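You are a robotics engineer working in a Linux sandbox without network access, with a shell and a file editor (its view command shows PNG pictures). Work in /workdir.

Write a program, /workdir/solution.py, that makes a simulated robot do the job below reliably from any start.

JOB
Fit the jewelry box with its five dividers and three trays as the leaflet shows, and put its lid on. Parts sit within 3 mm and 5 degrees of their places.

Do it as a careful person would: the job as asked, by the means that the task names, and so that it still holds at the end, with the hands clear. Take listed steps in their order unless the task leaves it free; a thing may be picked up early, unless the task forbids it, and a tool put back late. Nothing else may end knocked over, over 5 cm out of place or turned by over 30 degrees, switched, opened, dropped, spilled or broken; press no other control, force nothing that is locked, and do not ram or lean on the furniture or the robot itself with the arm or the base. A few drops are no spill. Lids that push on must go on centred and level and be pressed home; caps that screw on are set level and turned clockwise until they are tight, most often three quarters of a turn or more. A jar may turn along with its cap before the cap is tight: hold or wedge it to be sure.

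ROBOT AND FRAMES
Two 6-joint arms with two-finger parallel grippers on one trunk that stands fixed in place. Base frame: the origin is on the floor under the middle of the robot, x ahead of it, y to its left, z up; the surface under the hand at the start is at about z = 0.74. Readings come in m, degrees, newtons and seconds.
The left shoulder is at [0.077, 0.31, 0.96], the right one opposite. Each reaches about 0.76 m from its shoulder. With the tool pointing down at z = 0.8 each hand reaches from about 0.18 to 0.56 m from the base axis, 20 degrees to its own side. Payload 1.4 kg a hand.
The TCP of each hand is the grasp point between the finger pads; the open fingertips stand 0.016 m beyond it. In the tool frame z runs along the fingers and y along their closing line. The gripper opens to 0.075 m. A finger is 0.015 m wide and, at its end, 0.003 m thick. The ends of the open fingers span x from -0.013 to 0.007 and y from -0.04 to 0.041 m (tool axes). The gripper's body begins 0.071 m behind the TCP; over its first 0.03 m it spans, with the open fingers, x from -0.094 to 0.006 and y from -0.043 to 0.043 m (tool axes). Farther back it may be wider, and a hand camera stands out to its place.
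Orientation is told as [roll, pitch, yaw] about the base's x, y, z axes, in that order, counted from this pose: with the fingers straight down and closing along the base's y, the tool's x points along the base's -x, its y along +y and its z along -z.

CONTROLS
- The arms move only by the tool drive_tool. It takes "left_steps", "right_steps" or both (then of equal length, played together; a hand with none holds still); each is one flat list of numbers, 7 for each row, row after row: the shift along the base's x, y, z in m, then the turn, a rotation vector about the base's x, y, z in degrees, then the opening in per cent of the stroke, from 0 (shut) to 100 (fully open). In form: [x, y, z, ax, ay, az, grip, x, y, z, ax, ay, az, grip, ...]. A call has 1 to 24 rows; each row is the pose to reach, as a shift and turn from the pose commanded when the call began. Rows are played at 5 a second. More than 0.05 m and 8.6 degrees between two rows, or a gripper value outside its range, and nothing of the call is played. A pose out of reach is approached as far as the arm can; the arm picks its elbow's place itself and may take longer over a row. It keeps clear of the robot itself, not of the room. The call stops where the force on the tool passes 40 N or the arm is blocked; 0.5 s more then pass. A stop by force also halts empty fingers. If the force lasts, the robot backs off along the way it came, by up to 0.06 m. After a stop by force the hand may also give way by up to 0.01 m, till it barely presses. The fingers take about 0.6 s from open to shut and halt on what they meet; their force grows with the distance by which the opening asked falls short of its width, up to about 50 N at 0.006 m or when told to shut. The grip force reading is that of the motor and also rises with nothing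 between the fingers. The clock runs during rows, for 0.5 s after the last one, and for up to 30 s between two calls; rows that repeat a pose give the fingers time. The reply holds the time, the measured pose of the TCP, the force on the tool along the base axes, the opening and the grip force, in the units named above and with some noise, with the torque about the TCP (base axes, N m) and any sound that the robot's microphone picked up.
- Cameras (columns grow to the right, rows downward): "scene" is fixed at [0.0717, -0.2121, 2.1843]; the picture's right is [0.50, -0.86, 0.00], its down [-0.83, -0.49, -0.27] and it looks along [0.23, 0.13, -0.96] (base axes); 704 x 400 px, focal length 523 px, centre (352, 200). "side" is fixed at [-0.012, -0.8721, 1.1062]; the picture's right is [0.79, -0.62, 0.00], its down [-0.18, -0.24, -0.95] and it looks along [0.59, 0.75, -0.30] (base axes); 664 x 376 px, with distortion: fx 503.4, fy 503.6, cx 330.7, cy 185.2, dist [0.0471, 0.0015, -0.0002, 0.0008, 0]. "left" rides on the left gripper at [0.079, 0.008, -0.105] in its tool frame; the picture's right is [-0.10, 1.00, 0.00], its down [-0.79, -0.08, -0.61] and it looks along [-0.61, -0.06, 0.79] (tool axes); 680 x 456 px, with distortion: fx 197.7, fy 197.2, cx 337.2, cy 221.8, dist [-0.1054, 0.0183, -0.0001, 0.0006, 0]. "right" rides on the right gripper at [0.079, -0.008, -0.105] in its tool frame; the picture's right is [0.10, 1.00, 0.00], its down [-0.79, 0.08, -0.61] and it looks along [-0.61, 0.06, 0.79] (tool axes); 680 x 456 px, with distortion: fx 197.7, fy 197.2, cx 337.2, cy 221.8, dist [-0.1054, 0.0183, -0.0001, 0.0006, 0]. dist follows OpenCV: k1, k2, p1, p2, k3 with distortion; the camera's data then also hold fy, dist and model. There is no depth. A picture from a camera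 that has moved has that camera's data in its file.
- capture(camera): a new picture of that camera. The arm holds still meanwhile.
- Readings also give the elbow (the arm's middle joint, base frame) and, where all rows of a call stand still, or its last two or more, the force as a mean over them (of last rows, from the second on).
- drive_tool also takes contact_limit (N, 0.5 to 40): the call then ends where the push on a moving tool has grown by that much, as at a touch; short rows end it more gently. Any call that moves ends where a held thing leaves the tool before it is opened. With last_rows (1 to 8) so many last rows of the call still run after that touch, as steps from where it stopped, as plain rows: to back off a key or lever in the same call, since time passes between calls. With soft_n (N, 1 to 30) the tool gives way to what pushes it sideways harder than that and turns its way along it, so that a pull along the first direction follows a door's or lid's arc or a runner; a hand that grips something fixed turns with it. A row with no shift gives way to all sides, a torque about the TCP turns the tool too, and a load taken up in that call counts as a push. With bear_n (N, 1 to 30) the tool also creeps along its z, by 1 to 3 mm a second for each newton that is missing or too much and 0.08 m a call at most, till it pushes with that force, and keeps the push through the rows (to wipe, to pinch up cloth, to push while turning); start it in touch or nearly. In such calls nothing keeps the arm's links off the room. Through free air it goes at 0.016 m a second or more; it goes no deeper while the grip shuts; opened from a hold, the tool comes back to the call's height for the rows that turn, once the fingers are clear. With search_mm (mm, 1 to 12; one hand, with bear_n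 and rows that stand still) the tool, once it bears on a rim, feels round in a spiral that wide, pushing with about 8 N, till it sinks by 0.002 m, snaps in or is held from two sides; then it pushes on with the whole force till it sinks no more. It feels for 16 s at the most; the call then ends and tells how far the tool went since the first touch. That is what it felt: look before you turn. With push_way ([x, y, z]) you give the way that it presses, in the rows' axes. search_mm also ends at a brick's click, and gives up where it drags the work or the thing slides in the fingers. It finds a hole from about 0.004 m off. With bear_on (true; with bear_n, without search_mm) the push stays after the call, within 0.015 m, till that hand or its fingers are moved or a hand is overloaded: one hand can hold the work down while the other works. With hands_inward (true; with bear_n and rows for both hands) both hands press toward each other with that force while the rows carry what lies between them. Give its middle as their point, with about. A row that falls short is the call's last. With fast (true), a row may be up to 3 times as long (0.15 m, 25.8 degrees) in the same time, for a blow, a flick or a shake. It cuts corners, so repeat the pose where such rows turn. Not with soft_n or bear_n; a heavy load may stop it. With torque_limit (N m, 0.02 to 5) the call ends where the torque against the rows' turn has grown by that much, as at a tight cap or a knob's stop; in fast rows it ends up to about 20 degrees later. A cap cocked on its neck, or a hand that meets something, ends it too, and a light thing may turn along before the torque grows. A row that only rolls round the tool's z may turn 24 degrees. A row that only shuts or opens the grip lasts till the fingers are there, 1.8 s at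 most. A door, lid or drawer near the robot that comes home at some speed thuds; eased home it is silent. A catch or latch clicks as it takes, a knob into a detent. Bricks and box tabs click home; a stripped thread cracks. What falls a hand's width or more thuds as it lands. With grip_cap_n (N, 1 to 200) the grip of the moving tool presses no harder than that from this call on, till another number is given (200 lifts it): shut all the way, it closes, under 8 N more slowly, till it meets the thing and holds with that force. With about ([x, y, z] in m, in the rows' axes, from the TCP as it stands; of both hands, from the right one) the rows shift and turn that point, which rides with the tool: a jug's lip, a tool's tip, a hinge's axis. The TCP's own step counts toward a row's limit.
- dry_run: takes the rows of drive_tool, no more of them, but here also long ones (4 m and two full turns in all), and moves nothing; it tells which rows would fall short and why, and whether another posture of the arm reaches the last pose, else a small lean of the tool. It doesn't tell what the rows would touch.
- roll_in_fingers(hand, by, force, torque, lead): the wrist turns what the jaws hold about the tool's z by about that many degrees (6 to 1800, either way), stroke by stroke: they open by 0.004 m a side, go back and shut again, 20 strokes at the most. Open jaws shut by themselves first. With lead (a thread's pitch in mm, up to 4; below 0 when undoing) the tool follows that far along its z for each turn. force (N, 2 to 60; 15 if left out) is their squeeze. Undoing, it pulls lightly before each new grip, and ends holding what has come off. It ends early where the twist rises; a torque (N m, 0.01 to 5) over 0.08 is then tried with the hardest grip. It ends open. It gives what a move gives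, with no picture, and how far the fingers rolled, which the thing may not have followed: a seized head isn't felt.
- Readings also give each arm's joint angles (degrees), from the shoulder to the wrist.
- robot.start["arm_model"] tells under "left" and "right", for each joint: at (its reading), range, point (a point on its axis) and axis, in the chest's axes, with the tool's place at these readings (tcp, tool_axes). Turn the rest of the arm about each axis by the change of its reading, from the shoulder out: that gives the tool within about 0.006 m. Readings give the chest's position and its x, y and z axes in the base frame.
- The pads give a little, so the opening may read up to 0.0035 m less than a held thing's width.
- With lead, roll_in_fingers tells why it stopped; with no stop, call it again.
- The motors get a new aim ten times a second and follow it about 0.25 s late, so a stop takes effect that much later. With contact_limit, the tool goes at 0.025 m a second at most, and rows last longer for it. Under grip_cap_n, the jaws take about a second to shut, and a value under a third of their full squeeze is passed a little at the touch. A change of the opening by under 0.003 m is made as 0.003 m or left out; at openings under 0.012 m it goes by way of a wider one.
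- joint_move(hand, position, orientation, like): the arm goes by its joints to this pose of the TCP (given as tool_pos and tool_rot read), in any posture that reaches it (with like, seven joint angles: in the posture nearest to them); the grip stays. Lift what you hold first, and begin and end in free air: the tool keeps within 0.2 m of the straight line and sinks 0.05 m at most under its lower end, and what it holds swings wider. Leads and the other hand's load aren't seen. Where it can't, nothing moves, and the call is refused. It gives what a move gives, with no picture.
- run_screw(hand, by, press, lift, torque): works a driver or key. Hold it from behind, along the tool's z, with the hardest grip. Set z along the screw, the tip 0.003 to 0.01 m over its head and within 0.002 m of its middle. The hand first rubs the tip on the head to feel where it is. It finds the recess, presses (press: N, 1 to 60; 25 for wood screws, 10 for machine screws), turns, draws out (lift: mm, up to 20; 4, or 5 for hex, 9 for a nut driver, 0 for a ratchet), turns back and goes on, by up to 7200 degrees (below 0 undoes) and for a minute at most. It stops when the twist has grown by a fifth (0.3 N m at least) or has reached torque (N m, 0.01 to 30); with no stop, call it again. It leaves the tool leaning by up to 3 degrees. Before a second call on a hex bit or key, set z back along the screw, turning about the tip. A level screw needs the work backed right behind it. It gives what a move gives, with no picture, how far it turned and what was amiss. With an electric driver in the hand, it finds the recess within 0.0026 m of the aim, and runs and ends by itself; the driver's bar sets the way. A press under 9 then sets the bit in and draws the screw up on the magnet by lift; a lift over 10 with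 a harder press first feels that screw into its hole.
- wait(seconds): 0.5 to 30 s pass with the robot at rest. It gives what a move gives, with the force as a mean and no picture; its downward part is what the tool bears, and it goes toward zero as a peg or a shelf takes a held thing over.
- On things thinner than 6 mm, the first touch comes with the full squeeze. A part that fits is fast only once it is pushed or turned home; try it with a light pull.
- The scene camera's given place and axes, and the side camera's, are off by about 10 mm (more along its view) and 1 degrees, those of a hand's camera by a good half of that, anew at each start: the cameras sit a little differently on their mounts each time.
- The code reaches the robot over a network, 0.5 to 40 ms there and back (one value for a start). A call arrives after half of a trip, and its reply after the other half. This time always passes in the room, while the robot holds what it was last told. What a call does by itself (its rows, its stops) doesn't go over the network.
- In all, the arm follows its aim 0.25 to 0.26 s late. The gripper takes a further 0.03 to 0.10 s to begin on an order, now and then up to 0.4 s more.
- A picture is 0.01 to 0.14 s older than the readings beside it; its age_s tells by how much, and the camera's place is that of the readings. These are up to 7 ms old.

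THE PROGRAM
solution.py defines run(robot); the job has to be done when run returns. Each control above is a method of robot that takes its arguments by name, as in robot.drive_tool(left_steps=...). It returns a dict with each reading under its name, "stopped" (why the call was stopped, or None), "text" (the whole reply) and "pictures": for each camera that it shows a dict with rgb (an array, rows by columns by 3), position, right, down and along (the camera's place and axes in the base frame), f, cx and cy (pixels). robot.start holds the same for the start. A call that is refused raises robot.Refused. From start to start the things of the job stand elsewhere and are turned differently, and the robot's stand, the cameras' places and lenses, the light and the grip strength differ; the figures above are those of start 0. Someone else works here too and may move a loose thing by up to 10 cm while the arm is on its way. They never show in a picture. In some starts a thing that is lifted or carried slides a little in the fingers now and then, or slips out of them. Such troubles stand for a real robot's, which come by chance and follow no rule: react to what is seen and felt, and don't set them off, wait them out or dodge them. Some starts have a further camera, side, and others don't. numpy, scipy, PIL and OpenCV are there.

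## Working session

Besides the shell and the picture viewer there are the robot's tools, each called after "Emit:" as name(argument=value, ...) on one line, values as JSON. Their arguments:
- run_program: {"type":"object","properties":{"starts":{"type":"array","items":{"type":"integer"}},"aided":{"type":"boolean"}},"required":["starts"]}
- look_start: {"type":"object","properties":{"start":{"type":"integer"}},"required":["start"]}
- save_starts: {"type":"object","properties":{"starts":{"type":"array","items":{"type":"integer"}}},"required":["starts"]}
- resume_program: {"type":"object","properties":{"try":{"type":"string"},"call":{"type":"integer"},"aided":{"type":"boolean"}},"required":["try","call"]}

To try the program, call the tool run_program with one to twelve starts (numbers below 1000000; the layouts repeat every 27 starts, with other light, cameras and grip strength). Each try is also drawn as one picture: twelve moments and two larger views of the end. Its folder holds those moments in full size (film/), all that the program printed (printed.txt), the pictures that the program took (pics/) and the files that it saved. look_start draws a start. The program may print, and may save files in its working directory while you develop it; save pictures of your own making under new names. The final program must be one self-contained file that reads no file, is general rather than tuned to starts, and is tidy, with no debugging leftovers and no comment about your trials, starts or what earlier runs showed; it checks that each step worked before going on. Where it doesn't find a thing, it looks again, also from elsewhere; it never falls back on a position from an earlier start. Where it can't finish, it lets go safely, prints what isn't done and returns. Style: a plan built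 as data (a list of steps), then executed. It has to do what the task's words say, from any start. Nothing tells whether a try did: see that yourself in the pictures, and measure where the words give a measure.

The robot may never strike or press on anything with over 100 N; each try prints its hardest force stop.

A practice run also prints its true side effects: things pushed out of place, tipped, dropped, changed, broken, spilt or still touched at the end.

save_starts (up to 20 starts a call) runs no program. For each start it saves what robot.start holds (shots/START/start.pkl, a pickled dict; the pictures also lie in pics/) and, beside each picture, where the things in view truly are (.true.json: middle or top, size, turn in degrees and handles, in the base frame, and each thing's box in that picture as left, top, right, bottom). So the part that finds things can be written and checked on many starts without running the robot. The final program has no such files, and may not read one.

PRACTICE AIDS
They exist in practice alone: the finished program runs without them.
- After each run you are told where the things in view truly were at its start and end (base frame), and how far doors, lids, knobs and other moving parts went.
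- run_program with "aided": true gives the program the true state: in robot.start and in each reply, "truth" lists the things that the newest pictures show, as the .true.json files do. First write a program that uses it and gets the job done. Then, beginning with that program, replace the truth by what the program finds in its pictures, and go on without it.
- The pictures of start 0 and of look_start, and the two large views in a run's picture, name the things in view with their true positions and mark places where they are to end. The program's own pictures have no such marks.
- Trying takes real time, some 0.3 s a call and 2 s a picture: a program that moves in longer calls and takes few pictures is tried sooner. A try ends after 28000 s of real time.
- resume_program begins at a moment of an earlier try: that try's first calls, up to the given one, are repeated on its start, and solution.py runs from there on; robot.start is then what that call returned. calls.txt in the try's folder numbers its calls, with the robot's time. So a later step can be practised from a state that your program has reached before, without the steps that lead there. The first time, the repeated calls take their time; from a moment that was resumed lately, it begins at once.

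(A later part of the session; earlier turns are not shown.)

```bash
cd /workdir; wc -l src/*.py; ls tmp | head -100
```

```text
   157 src/a_geometry.py
   153 src/b_shapes.py
   291 src/c_vision.py
   106 src/d_spot.py
   170 src/e_arm.py
   132 src/f_things.py
   449 src/g_cell.py
   533 src/h_work.py
   134 src/z_dev.py
  2125 total
a.png
b.png
base.py
base2.py
boxes.pkl
boxviews.pkl
boxviews2.pkl
c.png
calls.py
cases.pkl
cmp.py
cond.py
creep.py
creep2.py
creep3.py
data.py
dev.py
e32.py
e33.py
e34.py
ed.py
errs.pkl
fake.py
final_a.py
find1.txt
find2.txt
fing.py
fing2.py
fingV.pkl
geo1.py
geo2.py
geo3.py
geo4.py
geo5.py
grip.py
h_work_with_post.py
kin.py
kin0.py
m0.png
m1.png
m2.png
main.py
meets.pkl
mock.py
mont.py
o1
o1.txt
o2
o2.txt
offs.pkl
p1.py
plan0.py
r0.6.txt
r0.txt
r1.txt
r2.txt
reach.py
replay.py
res.txt
rp2.py
rp3.py
runs.txt
scan.txt
sel.sh
src_018
src_020
src_021
src_023
src_029
src_031
src_034
src_036
src_038
t_a.py
t_b.py
t_body.py
t_body2.py
t_e1.py
t_e2.py
t_e3.py
t_err.py
t_f.py
t_fin.py
t_find.py
t_first.py
t_hand.py
t_hand2.py
t_j.py
t_joint.py
t_meet.py
t_meet2.py
t_mount.py
t_moves.py
t_plan.py
t_post.py
t_prof.py
t_reach.py
t_s1.py
t_scan.py
t_servo.py
```

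```bash
cd /workdir; cat src/h_work.py
```

```text
# ---------------------------------------------------------------- the work

NUDGES = ((0, 0), (0, 0), (0, 0), (0, 0.8), (0, -0.8), (1, 0), (-1, 0), (0, 0))     # where to try at the rim (mm)

# Where hands may pass a divider that is held by its edges, or else upside down: y toward the taker, z, its roll.
MEETINGS = {True: ((0.1, 0.15, 0.2), 0.92, (-20, 0, 20)), False: ((-0.08, 0, 0.08), 1.0, (-105, -90, 90, 105))}


class Worker(Cell):

    def find_all(self):
        for arm in self.arms:
            self.calibrate(arm)
        self.survey()
        self.inspect_box()

    def inspect_box(self):
        """A close look at the box, which also tells how far the scene camera is off."""
        if not self.box.located:
            raise Trouble("the box was not found")
        for arm in self.arms:
            if self.overlook(arm, self.box.T):
                self.regard(arm, self.box)

    # -- taking and letting go

    def regard(self, arm, thing):
        """Look at a thing till it keeps still; it has to be near where it is believed to be."""
        for _ in range(4):
            before = (inv(arm.camera.T) @ thing.T)[:3, 3]
            agreement = self.look(arm, thing, *self.neighbours(thing, thing.T))[thing]
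            if agreement == 0 or agreement is None and not self.holder(thing):
                break
            if np.linalg.norm((inv(arm.camera.T) @ thing.T)[:3, 3] - before) < 15 * MM:
                return
        raise Trouble(f"the {thing.kind.name} is not where it was")

    def approach(self, thing, grasp):
        arm, T = grasp.arm, grasp.taking(thing.T)
        arm.opening = grasp.opening(30)
        back = 0.09 if self.holder(thing) else (arm.lowest(T) - self.clear_height()) / T[2, 2]
        self.travel(arm, T @ shift(z=-back))
        self.regard(arm, thing)

    def reach_round(self, thing, grasp):
        """Lower the open fingers round a thing; False if they end up off their place."""
        arm = grasp.arm
        arm.glide(grasp.taking(thing.T) @ shift(z=-0.032), 0.012)
        self.regard(arm, thing)
        T = grasp.taking(thing.T) @ shift(z=2 * MM * grasp.by_edges)
        arm.lower(T, T[:3, 2], 4 * MM, limit=4)
        self.regard(arm, thing)
        return np.linalg.norm(between(grasp.taking(thing.T), arm.tool.T)[:3]) < 5 * MM

    def grip(self, thing, choose):
        """Close a hand on a thing, by the grasp that `choose` gives for its latest pose."""
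        grasp = None
        for _ in range(4):
            last, grasp = grasp, choose()
            if grasp is None:
                raise Trouble(f"no grasp reaches the {thing.kind.name}")
            if last and last.arm is grasp.arm and last.tool[:3, 1] @ grasp.tool[:3, 1] > 0.9:
                break
            self.approach(thing, grasp)
        arm = grasp.arm
        arm.opening = grasp.opening(18)
        if not any(self.reach_round(thing, grasp) for _ in range(2)):
            raise Trouble(f"the fingers did not get round the {thing.kind.name}")
        arm.set_opening(0)
        roll = roll_of(thing.T)
        if grasp.by_edges and abs(abs(roll) - 90) > 15 and arm.width < 8 * MM:  # the pads have stood it on an edge
            swing = rolled(180 * round(roll / 180) - roll)
            thing.local, grasp = thing.local @ swing, replace(grasp, tool=inv(swing) @ grasp.tool, width=6 * MM)
        if not -3.6 * MM < arm.width - grasp.width < 4 * MM:
            arm.set_opening(grasp.opening(18))
            raise Trouble(f"the fingers missed the {thing.kind.name}")
        return grasp

    def take(self, thing, choose):
        """Grip a thing, which then rides with the hand; gives the arm."""
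        slack = 3 if is_askew(thing.T) else 1
        grasp = self.grip(thing, choose)
        arm, tips, wanted = grasp.arm, grasp.arm.tool.T @ FINGERTIPS, grasp.tool @ FINGERTIPS
        off = as_step(inv(tips) @ thing.T @ wanted) * [1, 0, 1, 0, 1, 0]    # the pads set the rest straight
        self.belief.put(thing, tips @ as_pose(off) @ inv(wanted), arm.tool, np.zeros(6))
        self.belief.loosen(thing, spread(1, 1, slack, 8 if grasp.by_edges else 1.5, slack, 1.5), tips)
        arm.held, arm.grasp = thing, grasp
        thing.place, thing.lost_at, thing.troubles = None, None, 0
        return arm

    def pick(self, thing, choose):
        arm = self.take(thing, choose)
        back = UP if self.box.overlaps(thing, thing.T) else -arm.tool.T[:3, 2]
        arm.draw(0.018 * (UP + back) / (1 + back[2]), 0.005)
        self.rise(arm, back)

    def meeting(self, giver):
        """Where a hand best holds a divider up, and the grasp by which the other takes it from its top; or None."""
        thing, taker, options = giver.held, self.other(giver), []
        sides, z, rolls = MEETINGS[giver.grasp.by_edges]
        places = itertools.product((0.34, 0.4, 0.46), sides, range(0, 360, 15), rolls)
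        for (x, y, yaw, roll), whim in zip(places, self.whims()):
            T = flat(x, y * SIDE[taker.hand], z, yaw) @ turn("x", roll)
            P = T @ inv(thing.local)
            cost = self.strain(giver, [P, P @ shift(z=-0.07)]) + whim
            for grasp in self.grasps(thing, T)[:8] if cost < np.inf else ():
                balls = giver.balls(P)[:-2], taker.balls(grasp.taking(T))[:-2]
                low = max(self.clear_height() - 0.02 - (ball[:, 2] - ball[:, 3]).min() for ball in balls)
                cramped = max(0.046 - ball_gap(*balls), low, 0) / (2 * MM)
                if cramped < 4 + self.failures / 2:
                    options.append((cost + grasp.cost + abs(grasp.roll) / 2 + cramped, (P, grasp)))
        return cheapest(options)

    def hand_over(self, giver):
        """Pass a tipped divider to the other hand, which takes it the right way up; False if they cannot meet."""
        thing, taker, meeting = giver.held, self.other(giver), self.meeting(giver)
        if meeting is None:
            return False
        P, grasp = meeting
        self.park(taker)
        self.travel(giver, P)
        giver.stray(2)
        self.belief.loosen(thing, SLIDE, giver.tool.T @ FINGERTIPS)
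        try:
            self.take(thing, lambda: grasp)
        except Trouble:
            taker.glide(grasp.taking(thing.T) @ shift(z=-0.09))
            self.park(taker)
            raise
        giver.held = None
        giver.set_opening(giver.grasp.opening(22))
        giver.draw(-0.07 * giver.tool.T[:3, 2], 0.007)
        self.park(giver)
        self.travel(taker, flat(0.34, 0.25 * SIDE[taker.hand], 0.9, 0) @ DOWN)
        return True

    def sees_hold(self, arm):
        """Look how the held part sits in the fingers; False if it is nowhere near where it should be."""
        thing = arm.held
        self.belief.loosen(thing, SLIDE, arm.tool.T @ FINGERTIPS)
        return self.look(arm, thing)[thing] != 0

    def let_go(self, arm, parent):
        thing = arm.held
        self.belief.put(thing, thing.T, parent, spread(0.8, 0.8, 1.2, 1.5, 0.8, 0.7))
        arm.held, arm.opening = None, arm.grasp.opening(9)
        arm.play([shift(z=np.clip(arm.push(-UP) - 1.5, 0, 6) * 0.6 * MM) @ arm.aim] * 3)
        arm.draw(0.025 * UP, 0.007)
        self.rise(arm)

    # -- the box

    def awkwardness(self, B):
        """How hard it is to reach all places in the box when it stands at B."""
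        left, right = self.arms
        total = 0
        for arm, name, x, y in ((left, "long", 0, 20.5), (left, "short", 45, 0),
                                (right, "red", -60, 0), (right, "lid", 0, 0)):
            kind = KINDS[name]
            goal = B @ flat(x * MM, y * MM, (BOX_RIM - kind.ledges[0]) * MM, 90 * (name == "short"))
            total += min(((pitch - kind.pitch) / 15) ** 2
                         + self.putting(arm, goal @ half @ grip_pose(*kind.grips[0][:4], pitch), hover_height(kind))
                         for pitch in (5, 15, 25, 35) for half in HALF_TURNS)
        return min(total, 1000)

    def crowding(self, start, end):
        """How much the box would crowd other things on its way and at its end: the cost and the worst of them."""
        way, costs = between(start, end), []
        for thing in self.loose():
            if thing is not self.box and distance(thing.T, end) < 0.42:
                points = footprint(thing.shape, thing.T)
                apart = [gaps(self.box.shape, moved(start, way * t), points).min() for t in np.linspace(0, 1, 6)]
                wanted = 8 * MM if thing.kind.name in BOARDS else 20 * MM
                short = max(0, min(apart[0], 8 * MM) - min(apart)) + max(0, wanted - apart[-1]) / 2
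                costs.append(((short / (5 * MM)) ** 2, thing))
        return sum(cost for cost, _ in costs), cheapest((-cost, thing) for cost, thing in costs)

    def best_site(self):
        """Where the box is best worked on, and what has to make room for it first."""
        now = self.box.T
        sites = [now] + [flat(x, y, now[2, 3], yaw) for x in np.arange(0.32, 0.47, 0.02)
                         for y in np.arange(-0.03, 0.13, 0.025) for yaw in (-102, -90, -78)]
        options = []
        for B in sites:
            cost = self.awkwardness(B) + (B is not now) * (1 + 8 * distance(B, now))
            if cost < min((option[0] for option in options), default=np.inf):
                crowding, worst = self.crowding(now, B)
                options.append((cost + crowding, (B, None)))
                if worst and worst.kind.name in (*TRAYS, "lid"):
                    worst.located = False
                    options.append((cost + 6 + self.crowding(now, B)[0], (B, worst)))
                    worst.located = True
        return cheapest(options)

    def bring_box(self):
        """Slide the box to where both arms can work in it."""
        box = self.box
        for _ in range(4):
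            site, obstacle = self.best_site()
            if obstacle:
                self.set_aside(obstacle, keep_clear=[moved(box.T, between(box.T, site) * t) for t in (0.5, 1)])
            elif is_near(site, box.T):
                break
            else:
                self.slide_box(site)
        self.box_site = box.T

    def slide_box(self, site):
        box = self.box

        def effort(grasp):
            return grasp.cost + self.strain(grasp.arm, [grasp.taking(site), shift(z=0.04) @ grasp.taking(site)])

        def suits(grasp):
            return abs(grasp.roll) < 5 and effort(grasp) < np.inf and self.can_take(box, box.T, grasp)
        grasp = self.grip(box, lambda: next(filter(suits, sorted(self.grasps(box, box.T), key=effort)), None))
        arm, start, hold = grasp.arm, box.T, inv(box.T) @ grasp.arm.tool.T
        aims = [arm.as_read(B @ hold) for B in line(start, site, 0.008)]
        if self.clearance(arm, aims) < ARMS_APART:
            self.park(self.other(arm))
        try:
            arm.play(aims)
        finally:
            box.local = moved(start, between(start, arm.tool.T @ inv(hold)) * [1, 1, 0, 0, 0, 1])
            self.belief.loosen(box, spread(6, 6, 0.3, 0.1, 0.1, 5))
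            arm.glide(arm.tool.T)
            arm.set_opening(grasp.opening(20))
        self.rise(arm)
        self.regard(arm, box)

    # -- moving a thing out of the way or into reach

    def resting_places(self, thing, keep_clear):
        """Free level poses for a thing on the table or on a board, nearest first."""
        found = []
        obstacles = [(other.shape, other.T, 0.012 if other is self.rack else 0.035) for other in self.loose()
                     if other is not thing and other.kind.name != "board"]
        obstacles += [(self.box.shape, B, 0.035) for B in keep_clear]
        for x, y, yaw in itertools.product(np.arange(0.3, 0.56, 0.04), np.arange(-0.48, 0.49, 0.04), range(0, 180, 45)):
            T = flat(x, y, TABLE, yaw)
            points = footprint(thing.shape, T, 0.025)
            if points[:, 0].min() < 0.2 or abs(points[:, 1]).max() > 0.54:
                continue
            if any(gaps(shape, S, points).min() < least for shape, S, least in obstacles):
                continue
            for board in self.loose("board"):
                if board.gaps(points).min() < 0.012:
                    T = shift(z=board.shape.hi[0, 2]) @ T if board.gaps(points).max() < -0.01 else None
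            if T is not None:
                found.append(T)
        return sorted(found, key=lambda T: distance(T, thing.T))

    def rest_for(self, arm, keep_clear, goal):
        """Where an arm can put down what it holds, as it was taken, so that it can be taken well afterwards."""
        thing, (_, aside, down) = arm.held, arm.grasp.tool[:3, 2]
        lie = np.eye(4) if arm.grasp.upright else rolled(np.arctan2(-aside, -down) / DEG)
        lie = shift(z=-apply(lie, thing.shape.corners)[:, 2].min()) @ lie
        for place, half in itertools.product(self.resting_places(thing, keep_clear), HALF_TURNS):
            T = place @ half @ lie
            P = T @ inv(thing.local)
            if self.putting(arm, P, 0.08) < 1 and self.room(shift(z=0.01) @ P, arm.grasp.opening(30), thing) > 0:
                arm.held = None
                direct = goal is not None and arm.grasp.upright
                after = self.transfer(thing, T, goal) if direct else next(iter(self.grasps(thing, T)), None)
                arm.held = thing
                if after and after.cost < 4 + self.failures:
                    return T
        raise Trouble(f"there is no room to put the {thing.kind.name} down")

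    def set_aside(self, thing, keep_clear=(), goal=None):
        if not self.holder(thing):
            self.subject = thing
            self.pick(thing, lambda: self.any_grasp(thing))
        arm = self.holder(thing)
        T = self.rest_for(arm, keep_clear, goal)
        self.travel(arm, shift(z=self.clear_height() - TABLE) @ T @ inv(thing.local))
        arm.glide(shift(z=0.02 if self.sees_hold(arm) else 0.05) @ T @ inv(thing.local))
        arm.lower(shift(z=-0.012) @ T @ inv(thing.local), step=2 * MM)
        self.let_go(arm, None)
        self.belief.put(thing, pose((*thing.T[:2, 3], T[2, 3]), T[:3, :3]), None, spread(4, 4, 3, 3, 3, 3))
        self.regard(arm, thing)

    # -- putting a part into the box

    def post(self, watcher, thing, T, poses, elsewhere=False):
        """Set a free hand where it best sees the box and a part at T, while the other hand passes through poses."""
        view, arm, box = watcher.view, self.other(watcher), self.box
        outline = apply(box.T, np.r_[box.shape.corners, footprint(box.shape, shift(z=BOX_RIM * MM), 0.07)[:-1]])
        points = np.r_[outline, apply(T, thing.shape.points[::len(thing.shape.points) // 20])]
        busy = np.concatenate([arm.balls(P) for P in poses]
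                              + [arm_balls(arm.hand, P) for P in arm.sweep(poses[0], self.clear_height())[::2]])
        holder, whims = gripper_shape(arm.width), self.whims()

        def worth(P):
            C = P @ watcher.camera.local
            rays, local = points - C[:3, 3], apply(inv(C), points)
            shown = view.shows(view.pixels(local)) & (unit(local)[:, 2] > 0.5)
            clear = shown & (holder.cast(poses[-1], C[:3, 3], rays)[0] > 1)
            broadside = np.linalg.norm(np.cross(unit(rays), T[:3, 0]), axis=1)
            sharpness = (clear * broadside / np.linalg.norm(rays, axis=1)).sum()
            return shown[:len(outline)].mean() ** 2 * sharpness * (1 - 0.15 * next(whims))

        def is_open(P):
            if elsewhere and np.linalg.norm(between(watcher.tool.T, P)[:3]) < 0.1:
                return False
            balls = watcher.balls(P)
            return (watcher.margin(P) > 4 and balls[:, 0].max() < 0.58 and ball_gap(balls, busy) > ARMS_APART + 0.008
                    and box.gaps(P[:3, 3]) > 0.02
                    and self.clearance(watcher, watcher.sweep(P, self.clear_height())) > ARMS_APART)

        options, floor = [(1.25 * worth(watcher.tool.T), watcher.tool.T)], self.clear_height()
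        for bearing, away, skew, pitch in itertools.product(
                range(60, 161, 20), np.arange(0.18, 0.4, 0.04), range(-50, 51, 25), (0, 25)):
            eye = flat(*box.T[:2, 3], TABLE + 0.2, SIDE[watcher.hand] * bearing) @ shift(x=away)
            P = eye @ turn("z", 180 + skew) @ turn("y", -pitch) @ DOWN @ pose(-watcher.camera.local[:3, 3])
            P = shift(z=max(0, floor - watcher.lowest(P))) @ P
            options.append((worth(P), P))
        best = next((P for _, P in sorted(options, key=lambda option: -option[0]) if is_open(P)), None)
        if best is not None and best is not options[0][1]:
            watcher.opening = 0.012
            self.travel(watcher, best)

    def watch(self, thing):
        """Look at the box and at a part on its way into it with both hands; the plainest sights count first."""
        self.shoot(*self.arms)
        seen = {self.box: [], thing: []}
        sizes = {(arm, sight): self.edges(arm.view, sight).plainness.sum() for arm in self.arms for sight in seen}
        for arm, sight in sorted(sizes, key=lambda pair: (pair[0].held is not pair[1], -sizes[pair])):
            if sight is self.box and thing.kind.name == "lid" and thing.gaps(arm.tool.T[:3, 3]) < 0:
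                continue    # the lid hides the box from that hand
            minor = sight is thing and any(seen[sight]) and sizes[arm, sight] < 0.5 * sizes[self.other(arm), sight]
            seen[sight].append(self.match(arm, sight, confirm=minor))
        if not any(seen[self.box]):
            raise Trouble("the box does not show where it should")
        if 0 in seen[thing] and not any(seen[thing]):
            raise Trouble(f"the {thing.kind.name} does not show where it should")

    def over(self, arm, place, height, aside=0):
        """The tool pose that holds a part some mm over a place in the box and some mm aside along the box."""
        return self.box.T @ shift(aside * MM, 0, height * MM) @ place @ inv(arm.held.local)

    def misfit(self, thing, place):
        """How far a part is from a place: along its x and y, and with the highest corner of its foot (mm)."""
        S = inv(self.box.T @ place) @ thing.T
        return np.r_[abs(S[:2, 3]), apply(S, thing.shape.corners[::2])[:, 2].max()] / MM

    def after_touch(self, arm, place):
        """Look at a held part that may have touched the box; gives its misfit."""
        self.belief.loosen(arm.held, SLIDE / 3, arm.tool.T @ FINGERTIPS)
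        self.belief.loosen(self.box, spread(0.7, 0.7, 0, 0, 0, 0.3))
        self.watch(arm.held)
        return self.misfit(arm.held, place)

    def enter(self, arm, place, aside):
        """Bring the held part past the box's rim."""
        thing, rim = arm.held, arm.held.kind.ledges[0]
        for attempt, nudge in enumerate(NUDGES):
            nudged = place @ shift(*np.multiply(nudge, MM))
            arm.glide(self.over(arm, nudged, rim + 17, aside), 0.003)
            for height in (9, 4):
                arm.lower(self.over(arm, nudged, rim + height, aside))
                self.watch(thing)
            if thing.kind.name == "lid" and attempt % 2:
                self.tuck(arm, place)
            arm.lower(self.over(arm, nudged, rim - 5.5, aside), limit=2.5, patience=4)
            if self.after_touch(arm, place)[2] < max(rim - 2.5, thing.kind.leeway[2]):
                return
            arm.draw(25 * MM * UP, 0.008)
        raise Trouble(f"the {thing.kind.name} does not pass the rim")

    def tuck(self, arm, place):
        """Dip a corner of the lid into the box, slide it into the box's corner and lay the lid level there."""
        corner = shift(*arm.held.shape.hi[0, :2])
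        tip = corner @ turn("y", 2.5) @ turn("x", -3.5) @ inv(corner)
        inside, against, level = (self.over(arm, place @ shift(off * MM, off * MM) @ lean, 0)
                                  for off, lean in ((-4, tip), (8, tip), (6, np.eye(4))))
        arm.glide(shift(z=0.012) @ inside, 0.002)
        arm.lower(inside, limit=1.5)
        arm.carry(inside, against, 0.002)
        arm.carry(against, shift(z=-1.5 * MM) @ level, 0.001)
        self.belief.loosen(self.box, spread(4, 4, 0, 0, 0, 2))

    def sink(self, arm, place, aside):
        """Bring the held part from the rim down onto its place."""
        kind = arm.held.kind
        for attempt in range(8):
            for ledge in kind.ledges[1:]:
                arm.lower(self.over(arm, place, ledge + 6, aside), step=4 * MM, limit=5)
                arm.lower(self.over(arm, place, ledge - 3, aside), limit=3.5, patience=3)
            arm.lower(self.over(arm, place, 8), step=4 * MM, limit=5)
            arm.lower(self.over(arm, place, -4), limit=4)
            along, _, height = self.after_touch(arm, place)
            down = height < kind.leeway[2] - 0.8 * (kind.name != "lid")
            if down and (along < kind.leeway[0] - 0.8 or attempt > 2):
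                return
            if down or attempt % 2:
                arm.draw(7 * MM * UP, 0.004)
            if not down:
                arm.wiggle(2 * MM)
        raise Trouble(f"the {kind.name} does not go down")

    def seat(self, arm, place, drift):
        """Lower the held part into its place; `drift` tells how far off it keeps along the box at each ledge."""
        thing, watcher = arm.held, self.other(arm)
        hover, bottom, rim = (self.over(arm, place, height) for height in (
            hover_height(thing.kind) / MM, 0, thing.kind.ledges[0]))
        for elsewhere in (False, True):
            self.post(watcher, thing, rim @ thing.local, [hover, bottom, rim], elsewhere)
            agreement = self.look(watcher, self.box)[self.box]
            if agreement is None or agreement > 0.75:
                break
        self.travel(arm, self.over(arm, place, hover_height(thing.kind) / MM))
        self.belief.loosen(thing, SLIDE, arm.tool.T @ FINGERTIPS)
        self.watch(thing)
        self.enter(arm, place, drift[0])
        self.sink(arm, place, drift[1])
        self.let_go(arm, self.box)
        if thing.kind.name == "lid":    # from one side, a lid that rides on the rim can look seated
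            self.post(arm, thing, thing.T, [watcher.tool.T])
            self.belief.loosen(thing, spread(3, 3, 2, 1.5, 1.5, 1))
        self.watch(thing)

    def is_home(self, thing, place):
        turned = abs(yaw_of(inv(self.box.T @ place) @ thing.T))
        return turned < 4.5 and (self.misfit(thing, place) < thing.kind.leeway).all()

    def precedence(self, part):
        """Of like parts, one in a hand goes first, then one astray in the box, then the one that is easiest to take."""
        if not part.located or self.holder(part):
            return -99 if part.located else 99
        if self.box.overlaps(part, part.T):
            return -1
        blocked = self.free_grasp(part, part.T) is None
        return np.linalg.norm(part.T[:2, 3]) + is_askew(part.T) + 2 * blocked + 0.6 * part.troubles

    def put_in(self, name, x, y, yaw, drift=(0, 0)):
        """Put a part of a kind at its place in the box (mm and degrees in the box's frame)."""
        place = flat(x * MM, y * MM, (BOX_RIM - KINDS[name].ledges[0]) * MM, yaw)
        thing = self.subject = min((part for part in self.of_kind(name) if part.place is None), key=self.precedence)
        if not thing.located:
            raise Trouble(f"no {name} was found")
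        for _ in range(7):
            arm = self.holder(thing)
            if arm is None:
                self.pick(thing, lambda: self.transfer(thing, thing.T, self.box.T @ place) or self.any_grasp(thing))
            elif thing.troubles > 1 or not self.sees_hold(arm):
                self.set_aside(thing, goal=self.box.T @ place)
            elif arm.grasp.upright and self.way_round(arm, place) is not None:
                break
            elif arm.grasp.upright or not self.hand_over(arm):
                self.set_aside(thing, goal=self.box.T @ place)
        else:
            raise Trouble(f"no hold brings the {name} to its place")
        place = self.way_round(arm, place)
        self.seat(arm, place, drift)
        if not self.is_home(thing, place):
            raise Trouble(f"the {name} does not sit in its place")
        thing.place = place

    # -- after trouble

    def recover(self):
        """Get the hands clear, find everything anew and bring the box back if it has been moved."""
        for arm in self.arms:
            if arm.has_dropped():
                self.lose(arm.held)
                arm.held = None
            if arm.held is None and arm.opening == 0:
                arm.set_opening(min(arm.width + 0.012, STROKE))
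            self.rise(arm)
        if self.subject:
            self.subject.troubles += 1
            if not self.holder(self.subject) and (self.subject.troubles > 1 or is_askew(self.subject.T)):
                self.lose(self.subject)
        self.survey()
        if self.box_site is not None and self.awkwardness(self.box.T) > self.awkwardness(self.box_site) + 4:
            self.bring_box()

    def put_down(self, arm):
        """Put a held part on a free place, or failing that on whatever lies below."""
        try:
            self.set_aside(arm.held)
        except Trouble:
            if arm.held:
                arm.lower(shift(z=TABLE - 0.01 - arm.lowest(arm.tool.T)) @ arm.tool.T, step=4 * MM)
                self.let_go(arm, None)

    def finish(self):
        for arm in self.arms:
            if arm.held:
                self.put_down(arm)
            self.park(arm)


# ---------------------------------------------------------------- the plan

PLAN = [
    ("find the things", Worker.find_all, ()),
    ("slide the box within reach of both arms", Worker.bring_box, ()),
    ("fit the far long divider", Worker.put_in, ("long", 0, 20.5, 0)),
    ("fit the near long divider", Worker.put_in, ("long", 0, -20.5, 0)),
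    ("fit the right short divider", Worker.put_in, ("short", 45, 0, 90)),
    ("fit the middle short divider", Worker.put_in, ("short", 0, 0, 90)),
    ("fit the left short divider", Worker.put_in, ("short", -45, 0, 90)),
    ("put the red tray on the left", Worker.put_in, ("red", -59.5, 0, 0, (3, 0))),
    ("put the green tray in the middle", Worker.put_in, ("green", -0.3, 0, 0, (3, 2))),
    ("put the blue tray on the right", Worker.put_in, ("blue", 59.4, 0, 0, (-1.5, 0.3))),
    ("put the lid on", Worker.put_in, ("lid", 0, 0, 0)),
]
ATTEMPTS = 12


def carry_out(worker, title, action, arguments):
    """Try a step till it works; after each failure the robot takes stock first."""
    worker.subject = None
    for failures in range(ATTEMPTS):
        worker.failures = failures
        try:
            if failures:
                worker.recover()
            action(worker, *arguments)
            return True
        except (Trouble, worker.robot.Refused) as trouble:
            print(f"{title}: {trouble}")
    return False


def run(robot):
    worker, left = Worker(robot), list(PLAN)
    while left and carry_out(worker, *left[0]):
        left.pop(0)
    carry_out(worker, "clear the hands", Worker.finish, ())
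    print("not done: " + "; ".join(step[0] for step in left) if left else "done")
```

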